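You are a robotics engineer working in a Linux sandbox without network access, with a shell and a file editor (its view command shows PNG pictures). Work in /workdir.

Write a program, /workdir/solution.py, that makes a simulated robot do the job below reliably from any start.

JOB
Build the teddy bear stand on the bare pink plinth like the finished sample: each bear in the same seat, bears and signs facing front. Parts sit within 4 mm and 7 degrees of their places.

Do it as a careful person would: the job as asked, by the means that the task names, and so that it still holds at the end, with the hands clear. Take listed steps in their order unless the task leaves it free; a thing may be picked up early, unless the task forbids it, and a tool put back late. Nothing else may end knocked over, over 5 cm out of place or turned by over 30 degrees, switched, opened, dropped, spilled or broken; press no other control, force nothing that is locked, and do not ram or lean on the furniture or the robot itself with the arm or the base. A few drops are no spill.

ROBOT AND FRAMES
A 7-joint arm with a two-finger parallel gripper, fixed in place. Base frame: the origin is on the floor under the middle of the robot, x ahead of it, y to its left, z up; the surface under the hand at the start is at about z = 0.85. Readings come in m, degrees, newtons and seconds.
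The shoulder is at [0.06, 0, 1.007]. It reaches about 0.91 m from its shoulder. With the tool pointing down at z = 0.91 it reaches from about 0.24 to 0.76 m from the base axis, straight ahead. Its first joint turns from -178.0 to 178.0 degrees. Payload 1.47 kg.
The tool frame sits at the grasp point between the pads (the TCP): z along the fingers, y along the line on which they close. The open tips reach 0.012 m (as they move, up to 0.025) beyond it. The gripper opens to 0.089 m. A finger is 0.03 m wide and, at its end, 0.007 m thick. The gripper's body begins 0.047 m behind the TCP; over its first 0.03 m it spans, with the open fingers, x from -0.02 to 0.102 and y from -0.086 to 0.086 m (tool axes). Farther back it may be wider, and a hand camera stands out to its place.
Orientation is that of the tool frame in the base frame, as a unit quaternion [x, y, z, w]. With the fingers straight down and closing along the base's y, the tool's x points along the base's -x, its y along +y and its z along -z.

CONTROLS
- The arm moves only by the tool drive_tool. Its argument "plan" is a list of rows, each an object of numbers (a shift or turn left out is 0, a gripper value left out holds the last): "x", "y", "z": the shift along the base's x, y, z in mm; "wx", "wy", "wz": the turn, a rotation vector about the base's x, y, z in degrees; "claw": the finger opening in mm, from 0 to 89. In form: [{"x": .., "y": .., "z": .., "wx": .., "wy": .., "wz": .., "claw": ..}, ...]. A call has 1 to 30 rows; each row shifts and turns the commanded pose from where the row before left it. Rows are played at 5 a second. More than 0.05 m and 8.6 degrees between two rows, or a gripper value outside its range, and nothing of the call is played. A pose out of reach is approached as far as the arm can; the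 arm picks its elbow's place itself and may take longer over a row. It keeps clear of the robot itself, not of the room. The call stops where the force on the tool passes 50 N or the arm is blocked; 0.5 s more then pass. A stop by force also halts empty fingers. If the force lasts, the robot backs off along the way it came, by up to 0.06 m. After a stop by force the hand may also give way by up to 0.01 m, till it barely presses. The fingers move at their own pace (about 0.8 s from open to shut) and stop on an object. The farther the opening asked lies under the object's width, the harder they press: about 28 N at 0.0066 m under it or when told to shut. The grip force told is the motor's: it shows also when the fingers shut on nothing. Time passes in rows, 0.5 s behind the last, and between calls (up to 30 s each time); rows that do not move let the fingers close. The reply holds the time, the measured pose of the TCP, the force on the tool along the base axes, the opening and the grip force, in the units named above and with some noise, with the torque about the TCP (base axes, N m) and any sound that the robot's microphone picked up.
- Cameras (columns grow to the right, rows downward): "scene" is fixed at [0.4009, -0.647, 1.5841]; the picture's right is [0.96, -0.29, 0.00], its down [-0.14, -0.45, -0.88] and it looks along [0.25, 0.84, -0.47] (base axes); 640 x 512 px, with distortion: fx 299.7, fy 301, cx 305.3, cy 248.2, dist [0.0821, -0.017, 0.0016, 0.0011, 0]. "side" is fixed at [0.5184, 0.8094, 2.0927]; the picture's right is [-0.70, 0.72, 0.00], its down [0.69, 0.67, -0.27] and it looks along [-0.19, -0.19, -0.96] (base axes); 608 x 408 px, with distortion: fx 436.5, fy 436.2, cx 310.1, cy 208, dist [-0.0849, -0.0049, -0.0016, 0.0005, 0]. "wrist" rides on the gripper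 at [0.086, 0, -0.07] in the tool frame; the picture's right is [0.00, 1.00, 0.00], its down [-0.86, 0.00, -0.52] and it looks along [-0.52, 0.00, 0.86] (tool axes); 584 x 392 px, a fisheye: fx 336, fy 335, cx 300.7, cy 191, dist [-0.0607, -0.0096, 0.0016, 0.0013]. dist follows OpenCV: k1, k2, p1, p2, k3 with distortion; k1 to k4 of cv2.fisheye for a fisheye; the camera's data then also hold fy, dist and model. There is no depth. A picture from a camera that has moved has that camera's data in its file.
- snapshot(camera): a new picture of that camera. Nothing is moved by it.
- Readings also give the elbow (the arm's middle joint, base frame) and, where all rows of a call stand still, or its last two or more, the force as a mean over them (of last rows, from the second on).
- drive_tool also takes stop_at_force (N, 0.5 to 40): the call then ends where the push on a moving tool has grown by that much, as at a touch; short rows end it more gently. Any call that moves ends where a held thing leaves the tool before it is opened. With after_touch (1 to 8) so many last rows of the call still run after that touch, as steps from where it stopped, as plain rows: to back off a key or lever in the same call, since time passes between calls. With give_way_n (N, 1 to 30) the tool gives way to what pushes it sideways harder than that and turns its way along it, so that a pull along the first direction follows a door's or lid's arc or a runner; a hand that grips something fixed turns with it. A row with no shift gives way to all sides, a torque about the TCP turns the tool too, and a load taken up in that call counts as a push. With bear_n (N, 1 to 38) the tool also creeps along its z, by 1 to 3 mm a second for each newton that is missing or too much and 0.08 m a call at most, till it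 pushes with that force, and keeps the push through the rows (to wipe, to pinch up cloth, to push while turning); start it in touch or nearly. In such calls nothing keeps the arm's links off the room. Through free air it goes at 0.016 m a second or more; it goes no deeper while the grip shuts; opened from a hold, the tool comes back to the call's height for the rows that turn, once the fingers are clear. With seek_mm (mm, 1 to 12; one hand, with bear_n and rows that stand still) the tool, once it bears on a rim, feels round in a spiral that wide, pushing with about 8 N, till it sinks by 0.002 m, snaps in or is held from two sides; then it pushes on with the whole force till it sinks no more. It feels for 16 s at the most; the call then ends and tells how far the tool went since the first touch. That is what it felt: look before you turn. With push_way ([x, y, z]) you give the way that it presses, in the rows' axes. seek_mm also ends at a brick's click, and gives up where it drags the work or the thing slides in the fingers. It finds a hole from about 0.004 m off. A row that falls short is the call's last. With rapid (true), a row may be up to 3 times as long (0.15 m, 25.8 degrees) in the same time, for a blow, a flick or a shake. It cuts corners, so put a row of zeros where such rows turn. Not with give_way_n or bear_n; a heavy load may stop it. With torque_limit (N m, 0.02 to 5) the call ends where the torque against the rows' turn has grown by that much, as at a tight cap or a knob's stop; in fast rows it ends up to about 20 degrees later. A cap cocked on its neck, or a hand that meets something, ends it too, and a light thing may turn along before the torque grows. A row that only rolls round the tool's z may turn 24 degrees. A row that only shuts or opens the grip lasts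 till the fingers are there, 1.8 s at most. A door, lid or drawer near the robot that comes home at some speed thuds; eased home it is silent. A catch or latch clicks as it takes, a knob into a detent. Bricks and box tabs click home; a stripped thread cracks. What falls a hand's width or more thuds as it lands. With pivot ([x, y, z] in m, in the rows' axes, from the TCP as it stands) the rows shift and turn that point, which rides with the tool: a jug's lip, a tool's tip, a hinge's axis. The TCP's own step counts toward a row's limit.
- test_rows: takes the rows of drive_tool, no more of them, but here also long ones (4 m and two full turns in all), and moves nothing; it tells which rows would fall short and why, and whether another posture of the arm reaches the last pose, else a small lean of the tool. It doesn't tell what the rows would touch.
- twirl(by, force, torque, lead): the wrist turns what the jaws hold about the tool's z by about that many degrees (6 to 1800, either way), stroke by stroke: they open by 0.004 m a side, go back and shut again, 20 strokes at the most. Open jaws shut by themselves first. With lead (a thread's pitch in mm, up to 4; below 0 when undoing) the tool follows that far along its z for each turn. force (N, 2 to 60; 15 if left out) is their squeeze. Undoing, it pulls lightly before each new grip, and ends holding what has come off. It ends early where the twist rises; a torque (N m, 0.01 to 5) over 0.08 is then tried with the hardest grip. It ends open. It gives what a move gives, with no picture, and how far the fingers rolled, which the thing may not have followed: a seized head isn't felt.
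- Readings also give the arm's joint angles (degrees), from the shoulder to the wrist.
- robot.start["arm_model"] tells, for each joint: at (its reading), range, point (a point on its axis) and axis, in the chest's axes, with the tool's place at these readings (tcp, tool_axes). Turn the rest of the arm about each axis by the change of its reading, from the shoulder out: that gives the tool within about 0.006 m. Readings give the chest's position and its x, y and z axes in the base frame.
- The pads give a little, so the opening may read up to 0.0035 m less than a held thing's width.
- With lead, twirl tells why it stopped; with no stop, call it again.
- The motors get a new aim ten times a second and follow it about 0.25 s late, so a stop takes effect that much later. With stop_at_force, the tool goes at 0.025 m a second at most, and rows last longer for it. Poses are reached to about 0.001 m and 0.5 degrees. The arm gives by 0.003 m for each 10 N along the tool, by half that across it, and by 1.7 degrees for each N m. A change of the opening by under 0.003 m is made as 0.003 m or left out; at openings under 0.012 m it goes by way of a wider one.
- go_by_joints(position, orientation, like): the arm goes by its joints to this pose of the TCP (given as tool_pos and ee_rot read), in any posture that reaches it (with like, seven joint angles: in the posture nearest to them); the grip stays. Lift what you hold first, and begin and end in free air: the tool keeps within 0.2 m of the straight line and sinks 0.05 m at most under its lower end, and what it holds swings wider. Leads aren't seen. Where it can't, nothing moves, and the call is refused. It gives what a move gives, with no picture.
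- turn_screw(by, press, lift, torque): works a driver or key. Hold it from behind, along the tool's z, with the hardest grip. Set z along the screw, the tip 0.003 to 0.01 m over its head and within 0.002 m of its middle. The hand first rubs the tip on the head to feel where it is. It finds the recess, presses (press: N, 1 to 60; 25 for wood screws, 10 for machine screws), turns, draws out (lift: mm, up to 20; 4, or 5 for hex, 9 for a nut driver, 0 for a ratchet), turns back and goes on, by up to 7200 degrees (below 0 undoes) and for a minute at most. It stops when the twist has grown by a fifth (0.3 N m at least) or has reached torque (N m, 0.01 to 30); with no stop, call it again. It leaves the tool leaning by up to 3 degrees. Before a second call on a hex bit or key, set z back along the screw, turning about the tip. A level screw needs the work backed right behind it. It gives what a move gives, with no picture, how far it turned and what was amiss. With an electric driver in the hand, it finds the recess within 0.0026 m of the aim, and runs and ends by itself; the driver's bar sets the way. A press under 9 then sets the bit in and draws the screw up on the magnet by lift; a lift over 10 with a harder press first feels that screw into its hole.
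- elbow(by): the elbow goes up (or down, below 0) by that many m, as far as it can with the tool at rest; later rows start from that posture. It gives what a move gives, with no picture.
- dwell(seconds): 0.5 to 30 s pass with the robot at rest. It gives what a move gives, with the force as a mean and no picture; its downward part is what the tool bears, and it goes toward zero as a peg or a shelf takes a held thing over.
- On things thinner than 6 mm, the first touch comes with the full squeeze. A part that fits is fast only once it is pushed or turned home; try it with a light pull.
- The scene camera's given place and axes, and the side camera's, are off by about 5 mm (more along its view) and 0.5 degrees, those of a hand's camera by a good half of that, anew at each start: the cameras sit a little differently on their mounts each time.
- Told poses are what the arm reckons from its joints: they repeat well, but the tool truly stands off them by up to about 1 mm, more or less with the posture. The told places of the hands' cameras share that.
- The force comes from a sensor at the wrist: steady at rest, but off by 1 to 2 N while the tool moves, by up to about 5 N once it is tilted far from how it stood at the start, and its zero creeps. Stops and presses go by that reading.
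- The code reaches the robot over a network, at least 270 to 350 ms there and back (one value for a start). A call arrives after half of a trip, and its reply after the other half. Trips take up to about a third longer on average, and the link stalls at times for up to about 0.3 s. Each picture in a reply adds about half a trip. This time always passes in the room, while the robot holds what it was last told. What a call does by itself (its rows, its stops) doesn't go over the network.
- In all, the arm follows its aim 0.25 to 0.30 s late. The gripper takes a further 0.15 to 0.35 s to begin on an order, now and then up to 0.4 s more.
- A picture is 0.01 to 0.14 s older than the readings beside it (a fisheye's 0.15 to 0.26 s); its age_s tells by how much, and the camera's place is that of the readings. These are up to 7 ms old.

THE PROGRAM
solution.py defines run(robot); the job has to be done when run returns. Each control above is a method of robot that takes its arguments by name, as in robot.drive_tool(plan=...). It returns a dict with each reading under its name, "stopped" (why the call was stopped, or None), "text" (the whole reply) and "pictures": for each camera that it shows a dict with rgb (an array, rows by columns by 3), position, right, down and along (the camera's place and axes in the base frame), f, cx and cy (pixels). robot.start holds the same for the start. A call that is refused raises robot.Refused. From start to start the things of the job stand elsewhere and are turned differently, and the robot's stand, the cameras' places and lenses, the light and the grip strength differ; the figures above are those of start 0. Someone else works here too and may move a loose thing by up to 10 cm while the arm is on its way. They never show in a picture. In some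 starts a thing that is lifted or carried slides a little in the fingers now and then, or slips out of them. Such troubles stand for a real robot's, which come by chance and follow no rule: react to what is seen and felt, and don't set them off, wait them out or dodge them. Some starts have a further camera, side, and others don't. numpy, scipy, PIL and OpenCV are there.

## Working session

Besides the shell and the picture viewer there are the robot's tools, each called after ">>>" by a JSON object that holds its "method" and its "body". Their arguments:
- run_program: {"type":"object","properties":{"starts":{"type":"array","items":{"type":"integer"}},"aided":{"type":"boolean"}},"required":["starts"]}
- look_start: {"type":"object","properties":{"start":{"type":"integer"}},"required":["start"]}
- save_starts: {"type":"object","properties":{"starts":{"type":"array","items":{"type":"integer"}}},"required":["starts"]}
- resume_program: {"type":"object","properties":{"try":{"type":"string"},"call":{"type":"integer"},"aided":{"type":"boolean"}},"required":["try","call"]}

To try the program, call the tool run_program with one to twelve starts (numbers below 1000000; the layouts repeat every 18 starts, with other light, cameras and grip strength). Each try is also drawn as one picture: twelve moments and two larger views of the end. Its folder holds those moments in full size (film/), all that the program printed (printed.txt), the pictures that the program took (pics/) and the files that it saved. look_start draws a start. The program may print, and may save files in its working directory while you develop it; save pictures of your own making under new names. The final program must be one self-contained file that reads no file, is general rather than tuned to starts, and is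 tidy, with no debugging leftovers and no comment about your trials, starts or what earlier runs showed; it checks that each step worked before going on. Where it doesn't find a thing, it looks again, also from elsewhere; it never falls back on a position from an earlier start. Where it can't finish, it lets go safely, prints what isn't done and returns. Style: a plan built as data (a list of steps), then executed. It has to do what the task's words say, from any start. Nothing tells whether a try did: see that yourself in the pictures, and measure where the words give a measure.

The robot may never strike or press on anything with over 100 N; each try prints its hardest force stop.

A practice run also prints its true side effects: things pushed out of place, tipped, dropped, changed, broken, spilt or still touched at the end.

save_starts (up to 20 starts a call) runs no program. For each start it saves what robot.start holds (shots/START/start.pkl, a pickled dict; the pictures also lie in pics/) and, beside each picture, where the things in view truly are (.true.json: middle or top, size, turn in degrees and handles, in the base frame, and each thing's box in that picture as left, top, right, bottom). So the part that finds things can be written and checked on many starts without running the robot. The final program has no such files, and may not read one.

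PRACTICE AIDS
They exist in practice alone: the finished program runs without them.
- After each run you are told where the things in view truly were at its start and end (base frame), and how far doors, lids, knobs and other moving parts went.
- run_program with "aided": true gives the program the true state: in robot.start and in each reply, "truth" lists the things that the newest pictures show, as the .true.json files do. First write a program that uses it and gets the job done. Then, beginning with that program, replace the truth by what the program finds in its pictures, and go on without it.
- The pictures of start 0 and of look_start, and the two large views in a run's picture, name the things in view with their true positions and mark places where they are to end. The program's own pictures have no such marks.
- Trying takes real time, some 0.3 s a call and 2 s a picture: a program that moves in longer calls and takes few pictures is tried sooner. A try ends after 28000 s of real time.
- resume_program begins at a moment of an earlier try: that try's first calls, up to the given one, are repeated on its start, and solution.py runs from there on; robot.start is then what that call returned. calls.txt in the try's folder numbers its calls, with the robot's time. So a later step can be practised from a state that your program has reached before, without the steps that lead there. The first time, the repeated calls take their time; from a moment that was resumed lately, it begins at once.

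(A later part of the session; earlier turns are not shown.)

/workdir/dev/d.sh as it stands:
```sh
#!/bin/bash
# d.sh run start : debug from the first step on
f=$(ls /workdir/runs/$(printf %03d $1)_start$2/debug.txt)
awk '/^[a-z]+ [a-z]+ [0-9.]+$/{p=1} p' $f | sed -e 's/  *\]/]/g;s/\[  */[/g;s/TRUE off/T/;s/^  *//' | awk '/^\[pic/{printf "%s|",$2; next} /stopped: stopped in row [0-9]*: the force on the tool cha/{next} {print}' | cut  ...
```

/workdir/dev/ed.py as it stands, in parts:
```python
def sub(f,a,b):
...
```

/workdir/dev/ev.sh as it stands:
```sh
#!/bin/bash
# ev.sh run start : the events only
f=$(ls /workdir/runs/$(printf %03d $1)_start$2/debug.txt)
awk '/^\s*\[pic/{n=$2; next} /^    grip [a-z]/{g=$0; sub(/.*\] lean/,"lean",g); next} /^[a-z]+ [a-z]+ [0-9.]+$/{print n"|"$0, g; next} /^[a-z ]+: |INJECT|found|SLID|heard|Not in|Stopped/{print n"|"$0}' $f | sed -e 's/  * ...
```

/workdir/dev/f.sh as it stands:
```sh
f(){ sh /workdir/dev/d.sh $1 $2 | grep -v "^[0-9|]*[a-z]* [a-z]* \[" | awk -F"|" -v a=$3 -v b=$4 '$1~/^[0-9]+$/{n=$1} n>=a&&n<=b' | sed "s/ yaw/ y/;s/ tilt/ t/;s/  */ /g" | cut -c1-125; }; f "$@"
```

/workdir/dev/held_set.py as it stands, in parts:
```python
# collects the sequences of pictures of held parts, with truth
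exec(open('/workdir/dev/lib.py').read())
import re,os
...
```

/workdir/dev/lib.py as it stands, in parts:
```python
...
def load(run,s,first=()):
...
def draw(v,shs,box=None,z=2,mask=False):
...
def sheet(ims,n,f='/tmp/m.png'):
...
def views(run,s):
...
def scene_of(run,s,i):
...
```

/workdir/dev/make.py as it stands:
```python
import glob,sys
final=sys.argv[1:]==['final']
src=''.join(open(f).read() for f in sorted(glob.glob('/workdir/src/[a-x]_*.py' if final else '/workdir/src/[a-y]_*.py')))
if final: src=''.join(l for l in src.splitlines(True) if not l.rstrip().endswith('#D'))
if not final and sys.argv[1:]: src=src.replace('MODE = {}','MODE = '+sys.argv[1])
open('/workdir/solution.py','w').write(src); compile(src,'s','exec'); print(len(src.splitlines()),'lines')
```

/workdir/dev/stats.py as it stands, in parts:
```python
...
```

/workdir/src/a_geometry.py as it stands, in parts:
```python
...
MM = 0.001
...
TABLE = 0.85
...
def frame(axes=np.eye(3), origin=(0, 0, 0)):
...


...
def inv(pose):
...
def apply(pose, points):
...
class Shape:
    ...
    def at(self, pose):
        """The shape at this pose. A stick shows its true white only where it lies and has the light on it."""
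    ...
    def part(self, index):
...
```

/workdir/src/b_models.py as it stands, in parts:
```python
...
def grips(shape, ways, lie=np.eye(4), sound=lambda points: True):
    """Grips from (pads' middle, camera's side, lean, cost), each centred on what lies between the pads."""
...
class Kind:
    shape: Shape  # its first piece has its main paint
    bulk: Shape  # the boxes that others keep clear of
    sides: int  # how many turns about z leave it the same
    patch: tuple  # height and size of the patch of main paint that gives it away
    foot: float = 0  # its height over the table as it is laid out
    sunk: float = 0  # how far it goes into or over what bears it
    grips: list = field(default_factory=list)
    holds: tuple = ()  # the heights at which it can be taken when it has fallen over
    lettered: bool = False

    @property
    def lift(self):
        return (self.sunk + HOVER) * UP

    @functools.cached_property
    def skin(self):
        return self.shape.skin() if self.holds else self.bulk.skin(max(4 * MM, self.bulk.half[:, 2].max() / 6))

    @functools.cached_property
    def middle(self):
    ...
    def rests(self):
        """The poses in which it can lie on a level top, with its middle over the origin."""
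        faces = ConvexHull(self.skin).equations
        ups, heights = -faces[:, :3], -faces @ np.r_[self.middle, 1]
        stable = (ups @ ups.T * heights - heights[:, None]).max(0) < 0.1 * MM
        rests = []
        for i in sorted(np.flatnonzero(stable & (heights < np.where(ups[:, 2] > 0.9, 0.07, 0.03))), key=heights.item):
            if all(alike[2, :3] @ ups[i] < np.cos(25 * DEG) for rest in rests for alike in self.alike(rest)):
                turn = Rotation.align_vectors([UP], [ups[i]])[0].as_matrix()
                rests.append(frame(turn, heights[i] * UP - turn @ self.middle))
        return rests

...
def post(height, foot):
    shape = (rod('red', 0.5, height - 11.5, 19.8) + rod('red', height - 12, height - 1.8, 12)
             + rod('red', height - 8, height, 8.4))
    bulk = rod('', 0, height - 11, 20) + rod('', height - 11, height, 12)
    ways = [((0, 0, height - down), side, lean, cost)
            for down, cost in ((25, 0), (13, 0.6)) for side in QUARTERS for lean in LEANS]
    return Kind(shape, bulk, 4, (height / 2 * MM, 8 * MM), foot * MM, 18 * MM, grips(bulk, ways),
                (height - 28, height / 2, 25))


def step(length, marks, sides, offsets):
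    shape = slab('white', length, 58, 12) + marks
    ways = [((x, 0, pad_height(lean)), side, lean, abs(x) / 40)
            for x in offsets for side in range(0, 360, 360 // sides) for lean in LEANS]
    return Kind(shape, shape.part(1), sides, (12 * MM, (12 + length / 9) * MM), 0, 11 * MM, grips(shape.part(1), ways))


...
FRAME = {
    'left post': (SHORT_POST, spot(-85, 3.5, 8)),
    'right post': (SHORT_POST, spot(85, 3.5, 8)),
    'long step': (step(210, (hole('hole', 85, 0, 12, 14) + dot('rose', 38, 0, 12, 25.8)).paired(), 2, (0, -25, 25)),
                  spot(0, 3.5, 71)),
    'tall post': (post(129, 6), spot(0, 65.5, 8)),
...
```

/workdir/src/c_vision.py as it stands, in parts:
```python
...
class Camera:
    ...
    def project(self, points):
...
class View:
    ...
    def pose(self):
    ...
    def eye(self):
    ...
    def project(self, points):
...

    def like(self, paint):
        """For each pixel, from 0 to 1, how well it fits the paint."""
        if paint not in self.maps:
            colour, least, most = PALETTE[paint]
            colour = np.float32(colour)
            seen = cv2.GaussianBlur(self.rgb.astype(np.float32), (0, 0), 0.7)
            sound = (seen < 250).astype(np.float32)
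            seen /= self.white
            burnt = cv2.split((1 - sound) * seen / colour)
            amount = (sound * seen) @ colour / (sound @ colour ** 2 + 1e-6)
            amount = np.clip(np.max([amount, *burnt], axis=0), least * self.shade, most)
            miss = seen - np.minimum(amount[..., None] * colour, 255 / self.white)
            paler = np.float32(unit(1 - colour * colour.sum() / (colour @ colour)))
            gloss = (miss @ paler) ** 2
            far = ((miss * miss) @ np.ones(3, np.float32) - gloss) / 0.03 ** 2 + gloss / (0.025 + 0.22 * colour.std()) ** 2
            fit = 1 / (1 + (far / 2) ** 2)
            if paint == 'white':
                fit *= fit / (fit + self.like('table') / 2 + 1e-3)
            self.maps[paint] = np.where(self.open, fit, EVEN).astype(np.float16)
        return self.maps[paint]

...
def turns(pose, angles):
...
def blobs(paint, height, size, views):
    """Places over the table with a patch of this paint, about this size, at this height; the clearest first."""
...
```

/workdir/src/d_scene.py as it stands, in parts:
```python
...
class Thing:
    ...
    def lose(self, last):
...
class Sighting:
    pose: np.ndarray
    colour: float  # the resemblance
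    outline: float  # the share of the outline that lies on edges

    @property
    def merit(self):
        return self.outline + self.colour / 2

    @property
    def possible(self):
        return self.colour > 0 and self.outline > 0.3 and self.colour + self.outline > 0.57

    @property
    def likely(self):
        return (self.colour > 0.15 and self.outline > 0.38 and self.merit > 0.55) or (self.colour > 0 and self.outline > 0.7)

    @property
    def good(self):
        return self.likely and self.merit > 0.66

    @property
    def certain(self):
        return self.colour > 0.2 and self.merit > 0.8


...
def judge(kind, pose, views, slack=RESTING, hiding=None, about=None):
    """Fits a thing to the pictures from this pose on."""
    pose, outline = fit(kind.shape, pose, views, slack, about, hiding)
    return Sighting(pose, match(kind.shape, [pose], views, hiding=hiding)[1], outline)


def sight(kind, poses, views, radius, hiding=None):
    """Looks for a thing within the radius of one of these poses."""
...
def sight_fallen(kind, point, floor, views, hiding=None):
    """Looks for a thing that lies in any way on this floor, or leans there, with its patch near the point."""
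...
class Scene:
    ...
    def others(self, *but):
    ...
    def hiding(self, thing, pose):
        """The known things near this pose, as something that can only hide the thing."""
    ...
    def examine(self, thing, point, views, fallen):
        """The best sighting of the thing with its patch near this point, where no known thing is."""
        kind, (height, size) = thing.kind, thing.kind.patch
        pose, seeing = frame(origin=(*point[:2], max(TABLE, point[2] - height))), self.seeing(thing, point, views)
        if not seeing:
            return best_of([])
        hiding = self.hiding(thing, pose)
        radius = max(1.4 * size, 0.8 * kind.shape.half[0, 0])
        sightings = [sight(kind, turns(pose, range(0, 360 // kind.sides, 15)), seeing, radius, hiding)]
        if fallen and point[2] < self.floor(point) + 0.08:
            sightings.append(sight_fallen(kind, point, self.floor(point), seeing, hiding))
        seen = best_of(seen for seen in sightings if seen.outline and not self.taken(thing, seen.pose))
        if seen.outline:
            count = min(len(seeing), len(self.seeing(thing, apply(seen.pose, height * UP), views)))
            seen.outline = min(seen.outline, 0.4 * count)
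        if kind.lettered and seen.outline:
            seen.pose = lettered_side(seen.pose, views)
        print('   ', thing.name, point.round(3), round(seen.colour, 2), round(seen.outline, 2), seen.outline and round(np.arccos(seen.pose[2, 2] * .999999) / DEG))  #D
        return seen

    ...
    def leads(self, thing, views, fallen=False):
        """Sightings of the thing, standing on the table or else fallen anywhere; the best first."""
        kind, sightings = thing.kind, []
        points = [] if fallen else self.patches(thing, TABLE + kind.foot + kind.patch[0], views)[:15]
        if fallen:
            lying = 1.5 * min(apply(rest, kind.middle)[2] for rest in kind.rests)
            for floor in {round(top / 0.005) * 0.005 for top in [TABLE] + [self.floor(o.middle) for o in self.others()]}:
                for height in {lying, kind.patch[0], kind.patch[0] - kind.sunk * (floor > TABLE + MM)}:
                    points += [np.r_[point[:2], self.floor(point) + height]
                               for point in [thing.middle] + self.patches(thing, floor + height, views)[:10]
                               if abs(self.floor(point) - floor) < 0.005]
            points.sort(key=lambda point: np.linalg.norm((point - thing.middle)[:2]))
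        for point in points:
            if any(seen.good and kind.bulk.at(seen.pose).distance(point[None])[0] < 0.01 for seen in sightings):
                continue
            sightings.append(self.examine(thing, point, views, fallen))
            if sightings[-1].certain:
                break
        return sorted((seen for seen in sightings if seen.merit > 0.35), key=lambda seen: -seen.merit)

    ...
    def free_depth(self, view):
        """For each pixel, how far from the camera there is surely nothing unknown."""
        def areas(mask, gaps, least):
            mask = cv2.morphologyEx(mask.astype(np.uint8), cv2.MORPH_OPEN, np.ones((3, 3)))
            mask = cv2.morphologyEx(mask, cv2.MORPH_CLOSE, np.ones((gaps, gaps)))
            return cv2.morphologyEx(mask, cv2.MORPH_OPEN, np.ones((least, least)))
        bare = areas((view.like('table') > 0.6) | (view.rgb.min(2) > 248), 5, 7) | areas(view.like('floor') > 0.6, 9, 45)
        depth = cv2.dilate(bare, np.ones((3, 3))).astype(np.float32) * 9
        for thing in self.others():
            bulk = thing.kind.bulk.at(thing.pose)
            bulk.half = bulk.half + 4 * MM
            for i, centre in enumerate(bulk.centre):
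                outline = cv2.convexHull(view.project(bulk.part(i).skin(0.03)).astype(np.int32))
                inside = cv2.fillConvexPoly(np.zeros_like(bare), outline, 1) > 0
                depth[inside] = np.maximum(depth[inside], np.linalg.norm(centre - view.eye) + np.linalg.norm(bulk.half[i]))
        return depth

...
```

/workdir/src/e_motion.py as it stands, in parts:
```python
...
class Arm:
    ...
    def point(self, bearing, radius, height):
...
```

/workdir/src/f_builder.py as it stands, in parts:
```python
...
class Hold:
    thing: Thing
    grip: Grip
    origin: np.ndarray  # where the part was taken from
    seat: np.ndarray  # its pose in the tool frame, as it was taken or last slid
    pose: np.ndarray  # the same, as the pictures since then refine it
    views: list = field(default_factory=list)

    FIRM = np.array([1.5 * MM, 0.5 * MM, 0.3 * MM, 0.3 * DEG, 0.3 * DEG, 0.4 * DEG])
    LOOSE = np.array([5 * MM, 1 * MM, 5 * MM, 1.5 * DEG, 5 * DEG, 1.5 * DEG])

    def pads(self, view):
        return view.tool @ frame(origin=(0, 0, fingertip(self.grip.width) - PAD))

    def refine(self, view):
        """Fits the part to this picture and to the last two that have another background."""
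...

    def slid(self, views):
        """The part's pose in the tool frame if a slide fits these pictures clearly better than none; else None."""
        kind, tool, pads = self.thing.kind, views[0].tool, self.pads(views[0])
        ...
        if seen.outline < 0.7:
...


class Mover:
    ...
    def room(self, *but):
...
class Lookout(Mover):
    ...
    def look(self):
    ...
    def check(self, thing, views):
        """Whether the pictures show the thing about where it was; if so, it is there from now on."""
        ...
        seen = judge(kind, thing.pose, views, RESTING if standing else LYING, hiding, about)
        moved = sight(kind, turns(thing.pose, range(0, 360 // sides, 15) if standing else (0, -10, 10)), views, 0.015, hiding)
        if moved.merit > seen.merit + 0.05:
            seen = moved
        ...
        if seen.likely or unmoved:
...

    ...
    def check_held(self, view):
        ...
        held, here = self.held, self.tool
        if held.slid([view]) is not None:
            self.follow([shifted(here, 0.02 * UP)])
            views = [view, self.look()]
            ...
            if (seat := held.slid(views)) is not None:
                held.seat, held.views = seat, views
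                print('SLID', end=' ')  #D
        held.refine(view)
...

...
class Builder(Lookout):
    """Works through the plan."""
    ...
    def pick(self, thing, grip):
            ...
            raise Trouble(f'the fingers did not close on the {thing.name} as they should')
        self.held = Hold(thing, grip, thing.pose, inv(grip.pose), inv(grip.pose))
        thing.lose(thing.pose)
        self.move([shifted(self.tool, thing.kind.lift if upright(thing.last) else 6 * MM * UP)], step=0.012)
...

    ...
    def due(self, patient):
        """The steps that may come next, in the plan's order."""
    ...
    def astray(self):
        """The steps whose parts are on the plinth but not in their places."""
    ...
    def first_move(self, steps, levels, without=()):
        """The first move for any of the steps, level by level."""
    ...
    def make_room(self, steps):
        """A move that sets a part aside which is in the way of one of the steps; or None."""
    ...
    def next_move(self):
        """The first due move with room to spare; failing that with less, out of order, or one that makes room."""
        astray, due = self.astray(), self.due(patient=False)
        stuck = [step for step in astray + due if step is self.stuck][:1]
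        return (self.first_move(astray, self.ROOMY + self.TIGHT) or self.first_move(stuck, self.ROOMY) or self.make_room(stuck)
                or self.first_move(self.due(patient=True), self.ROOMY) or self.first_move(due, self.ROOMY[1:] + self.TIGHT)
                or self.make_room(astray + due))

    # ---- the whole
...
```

```bash
cd /workdir && sh dev/f.sh 32 10 76 90; python dev/stats.py 26 | grep -E 'post|step' | cut -c1-520
```

```text
76|check right post 0.65 0.98 moved 2.5 mm 2.4 deg T [1. -1.2 0.] y 11.6 t 90
77|check right post 0.67 0.85 moved 0.9 mm 1.1 deg T [0.7 -1. 0.5] y 8.3 t 90
grip 0.02 0.0201 27.6 [-0.4, -0.7, 0.4]
78|held1 0.20 0.71 | 0.19 0.69 [-0.3 -0. -0.1] [0. -0.2 -0.1] T [-0.3 -0.9 -0.6] y -0.4 t 0
79|held1 0.21 0.69 | 0.34 0.99 [pic 80 call 270]
held2 0.20 0.69 | 0.32 1.00 SLID [-1.5 0.1 7.7] [0.4 17.4 -0.4] T [7.3 2.7 -21.2] y 0.1 t 0
seated -3.2 [0.2, -0.5, 0.5]
81|check right post 0.39 0.46 moved 8.0 mm 0.2 deg T [-20.7 -9.9 27.] y 0.2 t 90
grip right post 1.3 [0.012 0.0098] lean [40, 40] w 0.02 roll [-26, -92] [0.358 0.308 0.858] True
right post 544.3
82|check right post 0.44 0.51 moved 4.7 mm 0.8 deg T [-22.5 -14.2 27.] y 1.1 t 90
83|check right post 0.32 0.48 moved 2.0 mm 0.9 deg T [-21.4 -15.9 27.] y 0.1 t 90
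84|check right post 0.45 0.28 moved 6.1 mm 0.6 deg T [-17.5 -11.2 27.] y -0.5 t 90
right post: the right post has moved
85|86|87|plinth 0.85 [-0.1 -0.4 -0.1] 0.04
check left post 0.37 0.7 moved 0.3 mm 0.9 deg T [-0.4 -1.5 -0.3] y -0.8 t 0
check right post 0.2 0.31 moved 2.2 mm 1.2 deg T [-22.8 -14.2 27.] y 1.3 t 90
check sale sign 0.15 0.58 moved 1.1 mm 0.4 deg T [-0.5 -1.6 -0.3] y 0.2 t 0
check right post 0.2 0.31 moved 2.2 mm 1.2 deg T [-22.8 -14.2 27.] y 1.3 t 90
found right post 0.57 0.73 T [0.2 0.1 -0.9] y -13.3 t 90
no grip right post 0.006 False 0
grip heart sign 0.4 [0.012 0.012] lean [0, 0] w 0.004 roll [40, 69] [0.275 0.487 0.857] True
heart sign 579.2
88|check heart sign 0.36 0.72 moved 0.4 mm 0.7 deg T [0.4 -0.7 0.3] y -0.0 t 0
89|check heart sign 0.33 0.77 moved 1.0 mm 0.0 deg T [0.6 -1.7 0.4] y -0.1 t 0
90|check heart sign 0.52 0.71 moved 0.5 mm 0.0 deg T [0.4 -1.2 0.4] y -0.1 t 0
grip 0.0041 0.004 25.6 [0.3, -0.3, 0.1]
long step bad 37 [(0.3, 0.78, 77, '028/10', '122', 'check'), (0.34, 0.68, 76, '028/10', '108', 'check'), (0.4, 0.54, 76, '028/10', '114', 'check'), (0.19, 0.62, 76, '028/10', '135', 'check'), (0.32, 0.53, 77, '028/10', '143', 'check'), (0.34, 0.52, 77, '028/10', '148', 'check'), (0.36, 0.51, 77, '028/10', '149', 'check')]
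long step GOOD 163 colour [0.28 0.35 0.44 0.65] outline [0.71 0.8  0.86 0.98]
post bad 28 [(0.7, 0.76, 218, '027/7', '33', 'check'), (0.39, 0.87, 202, '028/10', '465', 'found'), (0.45, 0.78, 4, '032/10', '51', 'check'), (0.73, 0.62, 222, '027/7', '34', 'check'), (0.3, 0.8, 5, '032/10', '41', 'found'), (0.24, 0.78, 380, '028/10', '364', 'found'), (0.44, 0.51, 38, '032/10', '82', 'check')]
post GOOD 400 colour [-0.08  0.17  0.26  0.53] outline [0.11 0.51 0.63 0.82]
square step bad 12 []
square step GOOD 163 colour [0.19 0.29 0.43 0.72] outline [0.78 0.8  0.83 0.97]
tall post bad 14 [(0.6, 0.96, 5, '030/34', '252', 'check'), (0.57, 0.73, 1, '028/10', '117', 'check'), (0.56, 0.72, 2, '028/10', '105', 'check'), (0.58, 0.7, 1, '028/10', '132', 'check'), (0.56, 0.68, 1, '028/10', '121', 'check'), (0.3, 0.73, 5, '028/10', '384', 'check'), (0.51, 0.59, 3, '028/10', '126', 'check')]
tall post GOOD 213 colour [0.11 0.12 0.21 0.5 ] outline [0.52 0.53 0.61 0.8 ]
```

```bash
cd /workdir && sh dev/ev.sh 32 2 | head -24; sh dev/f.sh 32 2 84 102 | head -50
```

```text
22|left post 138.3 lean [16, 16] w 0.02 roll [-17, -32] [0.487 0.251 0.858] True
29|sale sign 177.3 lean [8, 8] w 0.004 roll [43, 81] [0.55 0.065 0.859] True
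36|heart sign 218.9 lean [0, 0] w 0.004 roll [50, 60] [0.556 0.264 0.858] True
43|yellow bear 256.5 lean [8, 8] w 0.0423 roll [21, -26] [0.422 0.168 0.876] True
50|red bear 297.0 lean [8, 8] w 0.0423 roll [39, -36] [0.424 0.248 0.877] True
57|purple bear 341.4 lean [8, 8] w 0.0372 roll [-93, 75] [0.42 0.088 0.877] True
64|tall post 385.2 lean [8, 8] w 0.02 roll [42, 70] [0.547 0.165 0.859] True
72|right post 429.7 lean [48, 48] w 0.02 roll [15, 79] [0.483 0.081 0.859] True
79|long step 472.6 lean [24, 24] w 0.058 roll [38, 70] [0.486 0.166 0.922] True
82|INJECT drop long step 15 20
82|long step: the held thing left the tool
85| found long step 0.76 0.94 T [-0.8 0.6 -0.5] yaw -0.2 tilt 24
85|long step 536.2 lean [16, -8] w 0.058 roll [63, 67] [0.67 0.26 0.85] True
91|long step 584.8 lean [8, 8] w 0.058 roll [69, 70] [0.486 0.166 0.922] True
93|long step: stopped in row 12: the force on the tool changed by as much as was asked
96|long step 629.8 lean [-16, -16] w 0.058 roll [-113, -110] [0.486 0.166 0.922] True
103|long step: the long step is not seen where it was put
205|square step 1287.9 lean [8, 8] w 0.058 roll [-9, 70] [0.547 0.164 0.977] True
212|brown bear 1329.6 lean [8, 8] w 0.0423 roll [46, -20] [0.548 0.164 0.989] True
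219|final look 1371.1 lean [8, 8] w 0.0423 roll [46, -20] [0.548 0.164 0.989] True
318|final look 1904.3 lean [8, 8] w 0.0423 roll [46, -20] [0.548 0.164 0.989] True
321|Not in place: right post, long step, pink bear, white bear.
86|check long step 0.82 0.97 moved 0.3 mm 0.1 deg T [-0.8 0.3 -0.5] y -0.2 t 24
87|check long step 0.67 0.93 moved 0.5 mm 0.0 deg T [-0.9 -0.2 -0.3] y -0.3 t 24
88|check long step 0.55 0.86 moved 0.9 mm 0.0 deg T [-0.5 -0.9 -0.2] y -0.2 t 24
grip 0.0581 0.058 27.6 [-0.1, -0.2, 0.5]
89|held1 0.54 0.96 | 0.54 0.98 [0.3 0.3 -0.1] [-0. 0.2 0.3] T [-0.5 -0.7 0.9] y -0.2 t 0
90|held1 0.53 0.96 | 0.54 0.98 [0.4 0.4 -0.2] [-0. 0.2 0.3] T [-0.5 0.1 0.3] y -0.2 t 0
seated 0.8 [0.2, -0.3, 0.2]
91|check long step 0.42 1.0 moved 0.6 mm 0.4 deg T [-0.3 -0.5 0.1] y 0.4 t 0
no grip long step 0.006 False 28
grip long step 3.4 [0.0076 0.0037] lean [8, 8] w 0.058 roll [69, 70] [0.486 0.166 0.922] True
long step 584.8
92|check long step 0.67 0.99 moved 1.1 mm 0.1 deg T [-0.8 0.5 0.1] y 0.3 t 0
93|check long step 0.5 1.0 moved 0.8 mm 0.0 deg T [-0.5 -0.3 0.2] y 0.4 t 0
long step: stopped in row 12: the force on the tool changed by as much as was asked; the commanded pose now lies on the row's
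94|95|96|check long step 0.27 0.46 moved 25.4 mm 0.1 deg T [-0.6 76.4 0.] y 0.3 t 0
check tall post 0.49 0.79 moved 0.8 mm 2.4 deg T [-1. -0.3 1.1] y 3.1 t 0
check heart sign 0.39 0.61 moved 0.8 mm 0.6 deg T [-0.2 -0.5 1.] y 0.5 t 0
no grip long step 0.006 False 36
grip long step 3.38 [0.012 0.0038] lean [-16, -16] w 0.058 roll [-113, -110] [0.486 0.166 0.922] True
long step 629.8
97|check long step 0.24 0.45 moved 0.5 mm 0.0 deg T [-0.1 76.5 0.] y 0.3 t 0
98|check long step 0.33 0.47 moved 0.9 mm 0.0 deg T [-0.5 77.3 0.2] y 0.2 t 0
99|check long step 0.27 0.46 moved 0.4 mm 0.0 deg T [-0.8 77.2 0.5] y 0.3 t 0
grip 0.0581 0.058 27.6 [-0.3, 0.0, 0.4]
100|held1 0.30 0.40 | 0.30 0.39 [-0.2 0.4 -0.2] [-0.1 0.1 -0.] T [1.4 76.8 0.4] y -0.3 t 0
101|held1 0.27 0.41 | 0.26 0.41 [-0.2 0.4 -0.3] [-0.1 -0. -0.1] T [1.8 76.8 0.5] y 0.2 t 0
102|held1 0.25 0.39 | 0.24 0.40 [-0.1 0.4 -0.4] [-0.1 -0. -0.1] T [2.2 76.7 0.4] y 0.2 t 0
seated -5.7 [-0.7, -0.2, 4.1]
```

```bash
cd /workdir && cat dev/ed.py && cat > /tmp/e.py <<'E'
exec(open('/workdir/dev/ed.py').read())
sub(M,"""    ways = [((0, 0, height - down), side, lean, cost)
""","""    ways = [((0, 0, height - down), side, lean, cost + max(0, lean - 24) / 40)
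""")
sub(M,"""    lettered: bool = False

""","""    lettered: bool = False
    crisp: float = 0.38  # the least share of its outline that a picture of it shows

""")
sub(M,"""    return Kind(shape, shape.part(1), sides, (12 * MM, (12 + length / 9) * MM), 0, 11 * MM, grips(shape.part(1), ways))
""","""    return Kind(shape, shape.part(1), sides, (12 * MM, (12 + length / 9) * MM), 0, 11 * MM, grips(shape.part(1), ways),
                crisp=0.64)
""")
sub(S,"""    outline: float  # the share of the outline that lies on edges

""","""    outline: float  # the share of the outline that lies on edges
    crisp: float = Kind.crisp

""")
sub(S,"""        return (self.colour > 0.15 and self.outline > 0.38 and self.merit > 0.55) or (self.colour > 0 and self.outline > 0.7)
""","""        return self.outline > self.crisp and (self.merit > 0.55 if self.colour > 0.15 else self.colour > 0 and self.outline > 0.7)
""")
sub(S,"""        return self.colour > 0.2 and self.merit > 0.8
""","""        return self.likely and self.colour > 0.2 and self.merit > 0.8
""")
sub(S,"""hiding=hiding)[1], outline)
""","""hiding=hiding)[1], outline, kind.crisp)
""")
sub(S,"""            sightings.append(sight_fallen(kind, point, self.floor(point), seeing, hiding))
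""","""            sightings.append(sight_fallen(kind, point, max(self.floor(point), point[2] - height), seeing, hiding))
""")
sub(S,"""            for floor in {round(top / 0.005) * 0.005 for top in [TABLE] + [self.floor(o.middle) for o in self.others()]}:
                for height in {lying, kind.patch[0], kind.patch[0] - kind.sunk * (floor > TABLE + MM)}:
""","""            leaning = lying if kind.holds else lying + 0.035
            for floor in {round(top / 0.005) * 0.005 for top in [TABLE] + [self.floor(o.middle) for o in self.others()]}:
                for height in {lying, leaning, kind.patch[0], kind.patch[0] - kind.sunk * (floor > TABLE + MM)}:
""")
sub(S,"""                outline = cv2.convexHull(view.project(bulk.part(i).skin(0.03)).astype(np.int32))
                inside = cv2.fillConvexPoly(np.zeros_like(bare), outline, 1) > 0
""","""                inside = view.silhouette(bulk.part(i), 0.03)
""")
sub(V,"""    def like(self, paint):
""","""    def silhouette(self, shape, step):
        mask = np.zeros(self.open.shape, np.uint8)
        for i in range(len(shape.paint)):
            cv2.fillConvexPoly(mask, cv2.convexHull(self.project(shape.part(i).skin(step)).astype(np.int32)), 1)
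        return mask > 0

    def grain(self):
        \"\"\"For each pixel a vector for the way its edge runs, which hardly depends on the light.\"\"\"
        tones = np.log(cv2.GaussianBlur(self.rgb.astype(np.float32), (0, 0), 0.9) + 25)
        x, y = cv2.Sobel(tones, -1, 1, 0), cv2.Sobel(tones, -1, 0, 1)
        way = np.dstack([(x * x - y * y).sum(2), (2 * x * y).sum(2)])
        return way / (np.linalg.norm(way, axis=2, keepdims=True) + 0.05)

    def like(self, paint):
""")
sub(F,"""    views: list = field(default_factory=list)

""","""    first: View  # a picture of it in that seat
    views: list = field(default_factory=list)

""")
sub(F,"""    def slid(self, views):
""","""    def unchanged(self, view):
        \"\"\"Whether the edges within the part are where the first picture has them.\"\"\"
        inside = self.first.silhouette(self.thing.kind.shape.at(self.first.tool @ self.pose), 4 * MM) & self.first.open
        grain = self.first.grain() * inside[..., None]
        fits = cv2.matchTemplate(np.pad(view.grain(), ((8, 8), (8, 8), (0, 0))), grain, cv2.TM_CCORR)
        print('    same', np.array(np.unravel_index(fits.argmax(), fits.shape)) - 8, round(float(fits.max() / ((grain ** 2).sum() + 1e-9)), 2), end=' ')  #D
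        return fits[7:10, 7:10].max() >= max(fits.max(), 0.3 * (grain ** 2).sum())

    def slid(self, views):
""")
sub(F,"""        if held.slid([view]) is not None:
""","""        if not held.unchanged(view) and held.slid([view]) is not None:
""")
sub(F,"""                held.seat, held.views = seat, views
""","""                held.seat, held.first, held.views = seat, view, views
""")
sub(F,"""inv(grip.pose), inv(grip.pose))
""","""inv(grip.pose), inv(grip.pose), self.look())
""")
sub(F,"""        moved = sight(kind, turns(thing.pose, range(0, 360 // sides, 15) if standing else (0, -10, 10)), views, 0.015, hiding)
""","""        poses = turns(thing.pose, range(0, 360 // sides, 15) if standing else (0, -10, 10))
        moved = sight(kind, poses, views, 0.015 if kind.holds else kind.shape.half[0, 0], hiding)
""")
sub(F,"""        astray, due = self.astray(), self.due(patient=False)
        stuck = [step for step in astray + due if step is self.stuck][:1]
        return (self.first_move(astray, self.ROOMY + self.TIGHT) or self.first_move(stuck, self.ROOMY) or self.make_room(stuck)
                or self.first_move(self.due(patient=True), self.ROOMY) or self.first_move(due, self.ROOMY[1:] + self.TIGHT)
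                or self.make_room(astray + due))
""","""        astray, first, due, parts = self.astray(), self.due(patient=True), self.due(patient=False), self.scene.parts
        stuck = [step for step in astray + due if step is self.stuck][:1]
        near = [step for step in due
                if any(np.linalg.norm(parts[step.part].middle - parts[other.part].middle) < 0.18 for other in first)]
        return (self.first_move(astray, self.ROOMY + self.TIGHT) or self.first_move(stuck, self.ROOMY) or self.make_room(stuck)
                or self.first_move(first, self.ROOMY) or self.first_move(near, self.ROOMY[1:] + self.TIGHT)
                or self.make_room(astray + first) or self.first_move(due, self.ROOMY[1:] + self.TIGHT))
""")
sub(F,'''"""The first due move with room to spare; failing that with less, out of order, or one that makes room."""''','''"""The first due move with room to spare; failing that a neighbour's, one with less room, or one that makes room."""''')
E
python /tmp/e.py && export OMP_NUM_THREADS=1 OPENBLAS_NUM_THREADS=1 && cat > /tmp/t.py <<'E'
exec(open('/workdir/dev/lib.py').read())
class R:
    def off(s,*a): return ''
def mk(run,s,i):
    cam,V,L=views(run,s); sc,arm,x=scene_of(run,s,i); cam.mount=x['mount']
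    b=Builder.__new__(Builder); b.scene,b.arm,b.camera,b.robot,b.held=sc,arm,cam,R(),None
    return b,V,x
St=pickle.load(open('/workdir/runs/032_start2/states.pkl','rb')); cam,V,L=views(32,2)
ix=[max(n for n,v in enumerate(V) if v.call<=x['call']) for x in St]; print(ix)
b,V,x=mk(32,2,ix.index(91)); t=b.scene.parts['long step']; p0=t.pose
for vs in ([94,95,96],[97],[98],[99]):
    t.pose=p0; print(vs,b.check(t,[V[i] for i in vs]),t.pose[:3,3],[u['centre'] for u in V[vs[0]].truth if u['name']=='long step'])
b,V,x=mk(32,2,ix.index(96)); t=b.scene.parts['long step']; t.lose(b.scene.plinth.pose@FRAME['long step'][1])
for vs in ([104,105,106],):
    t0=time.time(); ls=b.scene.leads(t,[V[i] for i in vs],True); print([(l.colour,l.outline,apply(l.pose,t.kind.middle)) for l in ls[:2]],[(u['centre'],u['tilt']) for u in V[vs[0]].truth if u['name']=='long step'],time.time()-t0)
E
python /tmp/t.py
```

```text
def sub(f,a,b):
    s=open(f).read(); assert s.count(a)==1,(f,a,s.count(a)); open(f,'w').write(s.replace(a,b))
def cut(f,a,b,new):
    s=open(f).read(); i=s.index(a); j=s.index(b,i) if b else len(s); open(f,'w').write(s[:i]+new+s[j:])
G,M,V,S,E,F,Y=['/workdir/src/'+n+'.py' for n in 'a_geometry b_models c_vision d_scene e_motion f_builder y_debug'.split()]
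[22, 29, 36, 43, 50, 57, 64, 72, 79, 85, 91, 96, 136, 212, 219, 234]
    check long step 0.67 0.99 moved 63.4 mm 0.1 deg 
[94, 95, 96] True [0.65  0.199 0.85 ] [[0.65, 0.199, 0.856]]
    check long step 0.24 0.46 moved 25.3 mm 0.1 deg 
[97] False [0.67 0.26 0.85] [[0.65, 0.199, 0.856]]
    check long step 0.33 0.47 moved 26.2 mm 0.1 deg 
[98] False [0.67 0.26 0.85] [[0.65, 0.199, 0.856]]
    check long step 0.1 0.1 moved 57.0 mm 48.9 deg 
[99] False [0.67 0.26 0.85] [[0.65, 0.199, 0.856]]
    long step [0.486 0.166 0.921] 0.3 0.24 78
    long step [0.486 0.166 0.878] 0.12 0.23 73
    long step [0.486 0.166 0.886] 0.12 0.23 73
    long step [0.486 0.166 0.889] 0.12 0.23 73
    long step [0.486 0.159 0.921] 0.28 0.17 0
    long step [0.486 0.159 0.886] 0.16 0.11 0
    long step [0.486 0.159 0.889] 0.21 0.16 0
    long step [0.477 0.017 0.894] 0 0 0
    long step [0.335 0.335 0.859] 0 0 0
    long step [ 0.371 -0.036  0.862] 0 0 0
    long step [ 0.344 -0.044  0.859] 0 0 0
    long step [ 0.494 -0.097  0.859] 0 0 0
    long step [ 0.494 -0.097  0.862] 0 0 0
    long step [ 0.433 -0.309  0.894] 0 0 0
    long step [ 0.433 -0.345  0.871] 0 0 0
    long step [ 0.433 -0.345  0.874] 0 0 0
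    long step [ 0.282 -0.309  0.894] 0 0 0
[(np.float64(0.30330613930702005), np.float32(0.2412815), array([0.459, 0.088, 0.916]))] [([0.485, 0.099, 0.93], 28)] 14.158590316772461
```

```bash
cd /workdir && export OMP_NUM_THREADS=1 OPENBLAS_NUM_THREADS=1 && cat >> /tmp/t.py <<'E'
vs=[V[i] for i in (104,105,106)]
for h in (.9,.92,.93): print(h,blobs('white',h,t.kind.patch[1],vs)[:4])
s=b.scene.examine(t,np.array([.485,.099,.92]),vs,True); print(s.colour,s.outline,s.pose)
s=sight_fallen(t.kind,np.array([.485,.099,.92]),.91,vs,b.scene.hiding(t,frame(origin=(.485,.1,.9)))); print(s.colour,s.outline,s.pose)
sheet([draw(v,[t.kind.shape.at(s.pose)],(120,40,460,330),2) for v in vs],3)
E
python /tmp/t.py | tail -n 22
```

```text
[(np.float64(0.30330613930702005), np.float32(0.2412815), array([0.459, 0.088, 0.916]))] [([0.485, 0.099, 0.93], 28)] 14.643011569976807
0.9 [[ 0.759 -0.221  0.9  ]
 [ 0.097  0.009  0.9  ]
 [ 0.282 -0.301  0.9  ]
 [-0.115 -0.062  0.9  ]]
0.92 [[ 0.742 -0.212  0.92 ]
 [-0.08  -0.053  0.92 ]
 [ 0.291 -0.265  0.92 ]
 [-0.089 -0.159  0.92 ]]
0.93 [[ 0.733 -0.195  0.93 ]
 [-0.062 -0.036  0.93 ]
 [ 0.3   -0.248  0.93 ]
 [ 0.477  0.009  0.93 ]]
    long step [0.485 0.099 0.92 ] 0.28 0.16 0
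0.278012778431421 0.15687144 [[-0.014 -1.     0.     0.485]
 [ 1.    -0.014  0.     0.094]
 [-0.     0.     1.     0.908]
 [ 0.     0.     0.     1.   ]]
0.7118481459021447 0 [[ 0.906  0.004 -0.423  0.476]
 [-0.422 -0.052 -0.905  0.052]
 [-0.025  0.999 -0.046  0.944]
 [ 0.     0.     0.     1.   ]]
```

View /tmp/m.png

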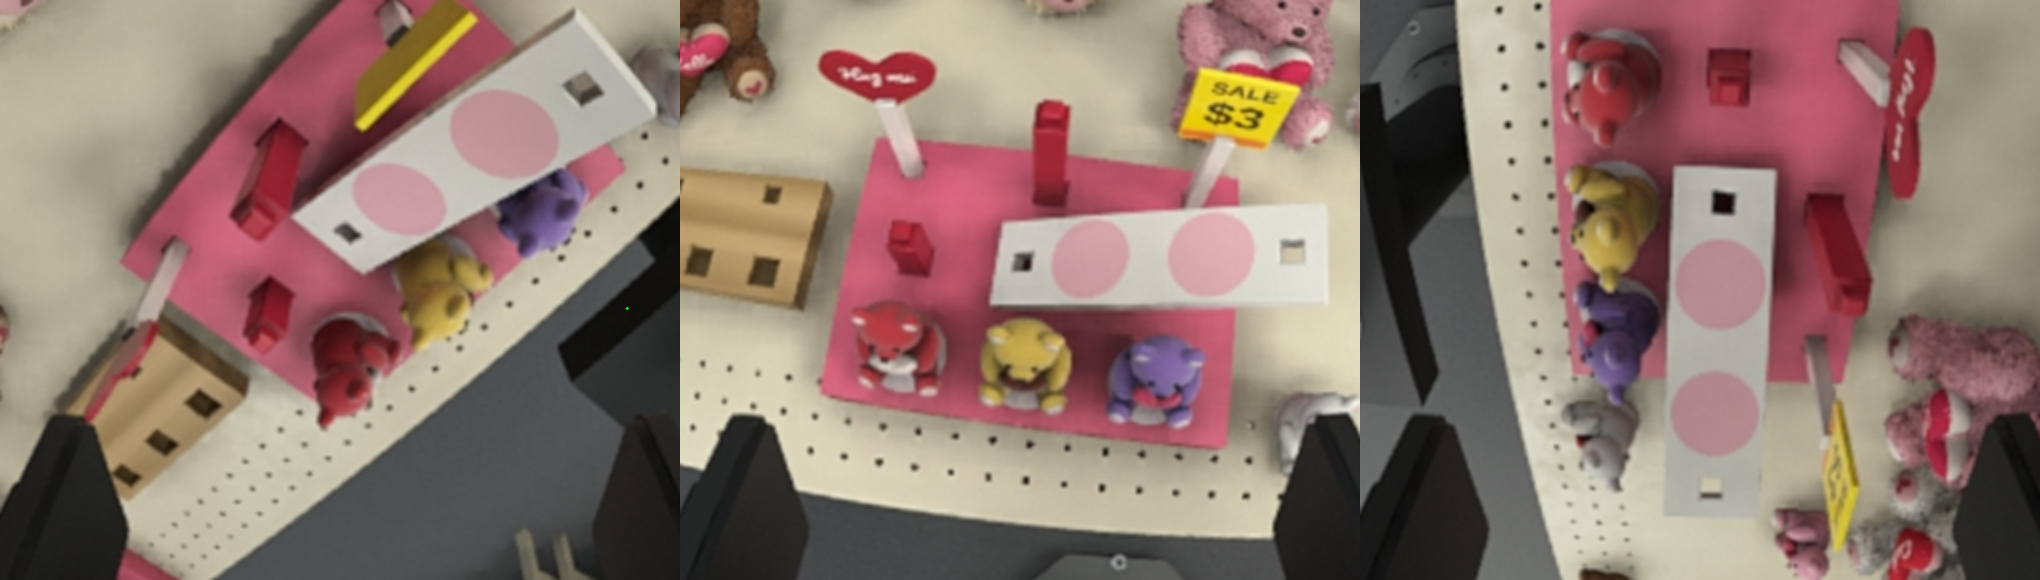

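```bash
cd /workdir && export OMP_NUM_THREADS=1 OPENBLAS_NUM_THREADS=1 && cat > /tmp/e.py <<'E'
exec(open('/workdir/dev/ed.py').read())
sub(M,'''        """The poses in which it can lie on a level top, with its middle over the origin."""
''','''        """The poses in which it can lie on a level top, with its middle over the origin. A step is the same either way up."""
        if not self.holds:
            return [np.eye(4)]
''')
E
python /tmp/e.py; cat >> /tmp/t.py <<'E'
sheet([cv2.cvtColor((v.like(p)*255).astype(np.uint8),cv2.COLOR_GRAY2BGR) for p in ('white','rose') for v in vs],3)
E
python /tmp/t.py | tail -n 42 | grep -v '^ \['
```

```text
[22, 29, 36, 43, 50, 57, 64, 72, 79, 85, 91, 96, 136, 212, 219, 234]
    check long step 0.67 0.99 moved 63.4 mm 0.1 deg 
[94, 95, 96] True [0.65  0.199 0.85 ] [[0.65, 0.199, 0.856]]
    check long step 0.24 0.46 moved 25.3 mm 0.1 deg 
[97] False [0.67 0.26 0.85] [[0.65, 0.199, 0.856]]
    check long step 0.33 0.47 moved 26.2 mm 0.1 deg 
[98] False [0.67 0.26 0.85] [[0.65, 0.199, 0.856]]
    check long step 0.1 0.1 moved 57.0 mm 48.9 deg 
[99] False [0.67 0.26 0.85] [[0.65, 0.199, 0.856]]
    long step [0.486 0.166 0.921] 0.63 0.92 28
[(np.float64(0.6317302385466198), np.float32(0.92114526), array([0.484, 0.099, 0.93 ]))] [([0.485, 0.099, 0.93], 28)] 1.3018920421600342
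0.9 [[ 0.759 -0.221  0.9  ]
0.92 [[ 0.742 -0.212  0.92 ]
0.93 [[ 0.733 -0.195  0.93 ]
    long step [0.485 0.099 0.92 ] 0.63 0.92 28
0.6317302385466198 0.9211452 [[-0.03   1.     0.005  0.484]
0.6317302385466198 0.9211452 [[-0.03   1.     0.005  0.484]
```

View /tmp/m.png

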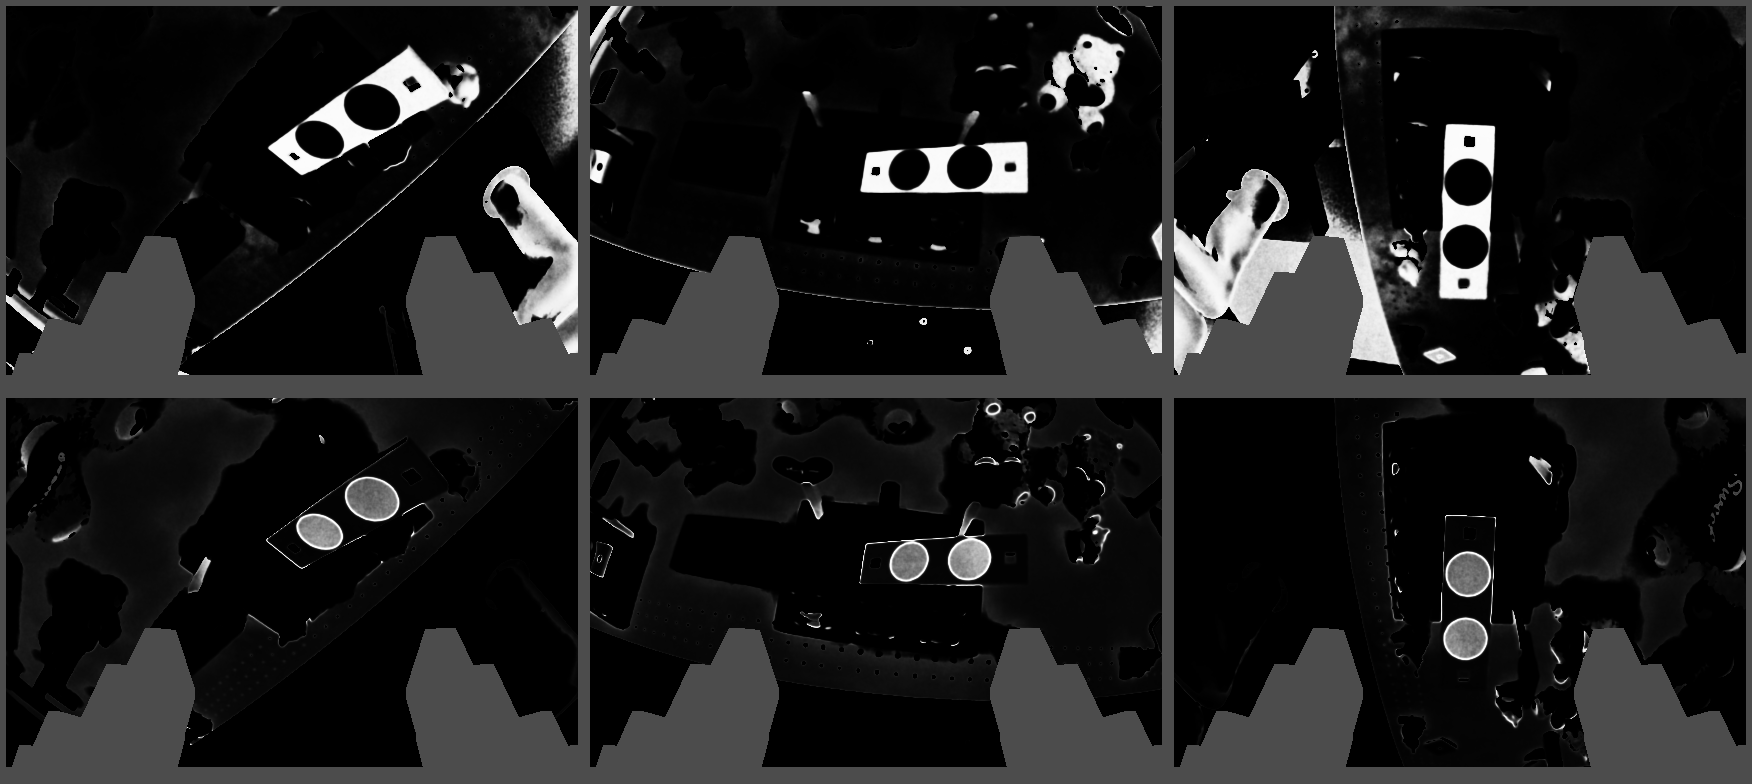

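```bash
cd /workdir && export OMP_NUM_THREADS=1 OPENBLAS_NUM_THREADS=1 && cat dev/dry.py && (python dev/dry.py 0 1 2 3 4 5 6 7 8 > /tmp/d0.log 2>&1 & python dev/dry.py 9 10 11 12 13 14 15 16 > /tmp/d1.log 2>&1; wait); cat /tmp/d0.log /tmp/d1.log | cut -c1-260
```

```text
# kinematic dry run of the plan on the surveyed layouts
exec(open('/workdir/dev/lib.py').read())
import io
class Dry(Builder):
    def __init__(b,run,s,i=0):
        b.scene,b.arm,x=scene_of(run,s,i); b.held=None; b.tool=x['tool']; b.reading={'opening':.089,'clock':0}; b.notes=[]; b.stuck=None
        names=[p[0] for p in x['plan']]; b.plan=make_plan([n for n in names if 'bear' in n],[n for n in names if 'sign' in n]); b.tries=collections.Counter(); b.taken=collections.defaultdict(list)
        for t in b.scene.things:
            if t.pose is None and t.name=='heart sign': t.pose=TP([u for u in truth0(s) if u['name']==t.name][0])
    def search(b,*a): pass
    def move(b,poses,**k): b.tool=poses[-1]; b.top=max(p[2,3] for p in poses)
    def play(b):
        while (m:=b.next_move()):
            th,g=m.thing,m.grip; b.tries[th.name]+=1; b.taken[th.name].append(th.pose@g.pose); note=th.name.replace(' bear','').replace(' ','_')
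            try:
                take=th.pose@g.pose; b.reading['opening']=.089; b.tool=b.above(backed(take,APPROACH))
                if not b.arm.reaches(b.tool): raise Trouble('high')
                b.reading['opening']=g.width+.016; b.go(backed(take,APPROACH)); b.held=Hold(th,g,th.pose,inv(g.pose),inv(g.pose)); old=th.pose; th.pose=None; b.reading['opening']=g.width
                b.tool=shifted(take,th.kind.lift if upright(old) else .006*UP); b.go(shifted(m.place,th.kind.lift)@g.pose); th.pose=m.place; b.held=None
                b.reading['opening']=g.width+.016; b.tool=shifted(m.place@g.pose,.045*UP); b.go(b.above(b.tool))
            except Trouble as e:
                note+=f'!{e}'
                if b.held: th.pose=old; b.held=None
            if m.room<.008: note+=f'({m.room*1000:.0f})'
            if not b.scene.on_plinth(m.place[:3,3]): note+='>T' if upright(m.place) else '>L'
            b.notes.append(note)
        return ' '.join(b.notes)+' | OPEN '+str([s.part for s in b.open_steps()])
if __name__=='__main__' and sys.argv[0].endswith('dry.py'):
    for s in map(int,sys.argv[1:]):
        b=Dry(LAY[s],s); t=time.time()
        with contextlib.redirect_stdout(io.StringIO()): r=b.play()
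        print(s,r,round(time.time()-t),'s',flush=True)
Traceback (most recent call last):
  File "/workdir/dev/dry.py", line 31, in <module>
    with contextlib.redirect_stdout(io.StringIO()): r=b.play()
                                                      ~~~~~~^^
  File "/workdir/dev/dry.py", line 18, in play
    b.reading['opening']=g.width+.016; b.go(backed(take,APPROACH)); b.held=Hold(th,g,th.pose,inv(g.pose),inv(g.pose)); old=th.pose; th.pose=None; b.reading['opening']=g.width
                                                                           ~~~~^^^^^^^^^^^^^^^^^^^^^^^^^^^^^^^^^^^^^^
TypeError: Hold.__init__() missing 1 required positional argument: 'first'
Traceback (most recent call last):
  File "/workdir/dev/dry.py", line 31, in <module>
    with contextlib.redirect_stdout(io.StringIO()): r=b.play()
                                                      ~~~~~~^^
  File "/workdir/dev/dry.py", line 18, in play
    b.reading['opening']=g.width+.016; b.go(backed(take,APPROACH)); b.held=Hold(th,g,th.pose,inv(g.pose),inv(g.pose)); old=th.pose; th.pose=None; b.reading['opening']=g.width
                                                                           ~~~~^^^^^^^^^^^^^^^^^^^^^^^^^^^^^^^^^^^^^^
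TypeError: Hold.__init__() missing 1 required positional argument: 'first'
```

```bash
cd /workdir && export OMP_NUM_THREADS=1 OPENBLAS_NUM_THREADS=1 && sed -i 's/inv(g.pose),inv(g.pose))/inv(g.pose),inv(g.pose),None)/' dev/dry.py dev/held_set.py && (python dev/dry.py 0 1 2 3 4 5 6 7 8 > /tmp/d0.log 2>&1 & python dev/dry.py 9 10 11 12 13 14 15 16 > /tmp/d1.log 2>&1; wait); cat /tmp/d0.log /tmp/d1.log | cut -c1-260
```

```text
0 left_post right_post long_step yellow red purple pink white tall_post square_step sale_sign heart_sign brown | OPEN [] 11 s
1 left_post right_post long_step yellow red purple pink white tall_post square_step sale_sign heart_sign brown | OPEN [] 11 s
2 left_post sale_sign heart_sign tall_post right_post(7) long_step(5) yellow red purple>T purple pink white square_step brown | OPEN [] 27 s
3 left_post sale_sign heart_sign right_post(7) long_step yellow red purple pink white tall_post square_step brown | OPEN [] 17 s
4 left_post right_post long_step yellow red purple>T purple pink white tall_post square_step sale_sign heart_sign brown | OPEN [] 14 s
5 right_post sale_sign left_post long_step yellow red purple pink white tall_post square_step(8) heart_sign brown | OPEN [] 15 s
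6 left_post sale_sign heart_sign right_post(7) long_step(4) yellow red purple pink white tall_post square_step brown | OPEN [] 15 s
7 left_post right_post long_step yellow red purple pink white tall_post square_step sale_sign sale_sign heart_sign brown | OPEN [] 12 s
8 left_post right_post long_step yellow red purple pink white tall_post square_step sale_sign heart_sign brown | OPEN [] 12 s
9 left_post right_post long_step yellow red purple pink white tall_post square_step sale_sign heart_sign brown | OPEN [] 11 s
10 left_post sale_sign right_post(7) long_step yellow red purple(7) pink white tall_post square_step(8) heart_sign brown | OPEN [] 13 s
11 left_post right_post long_step yellow red purple pink white tall_post square_step sale_sign heart_sign brown | OPEN [] 12 s
12 left_post sale_sign heart_sign right_post(6) long_step yellow red purple pink white tall_post square_step brown | OPEN [] 14 s
13 left_post right_post long_step yellow red purple pink white tall_post square_step sale_sign heart_sign brown | OPEN [] 12 s
14 left_post right_post sale_sign heart_sign long_step(4) yellow red purple>T purple pink white tall_post square_step brown | OPEN [] 19 s
15 left_post sale_sign heart_sign right_post(7) long_step(7) yellow red purple pink white tall_post square_step brown | OPEN [] 14 s
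16 right_post sale_sign left_post(6) long_step yellow red purple pink white tall_post square_step(8) heart_sign brown | OPEN [] 16 s
```

```bash
cd /workdir && python dev/make.py && grep -n "^MODE" solution.py
```

```text
1994 lines
1971:MODE = {}
```

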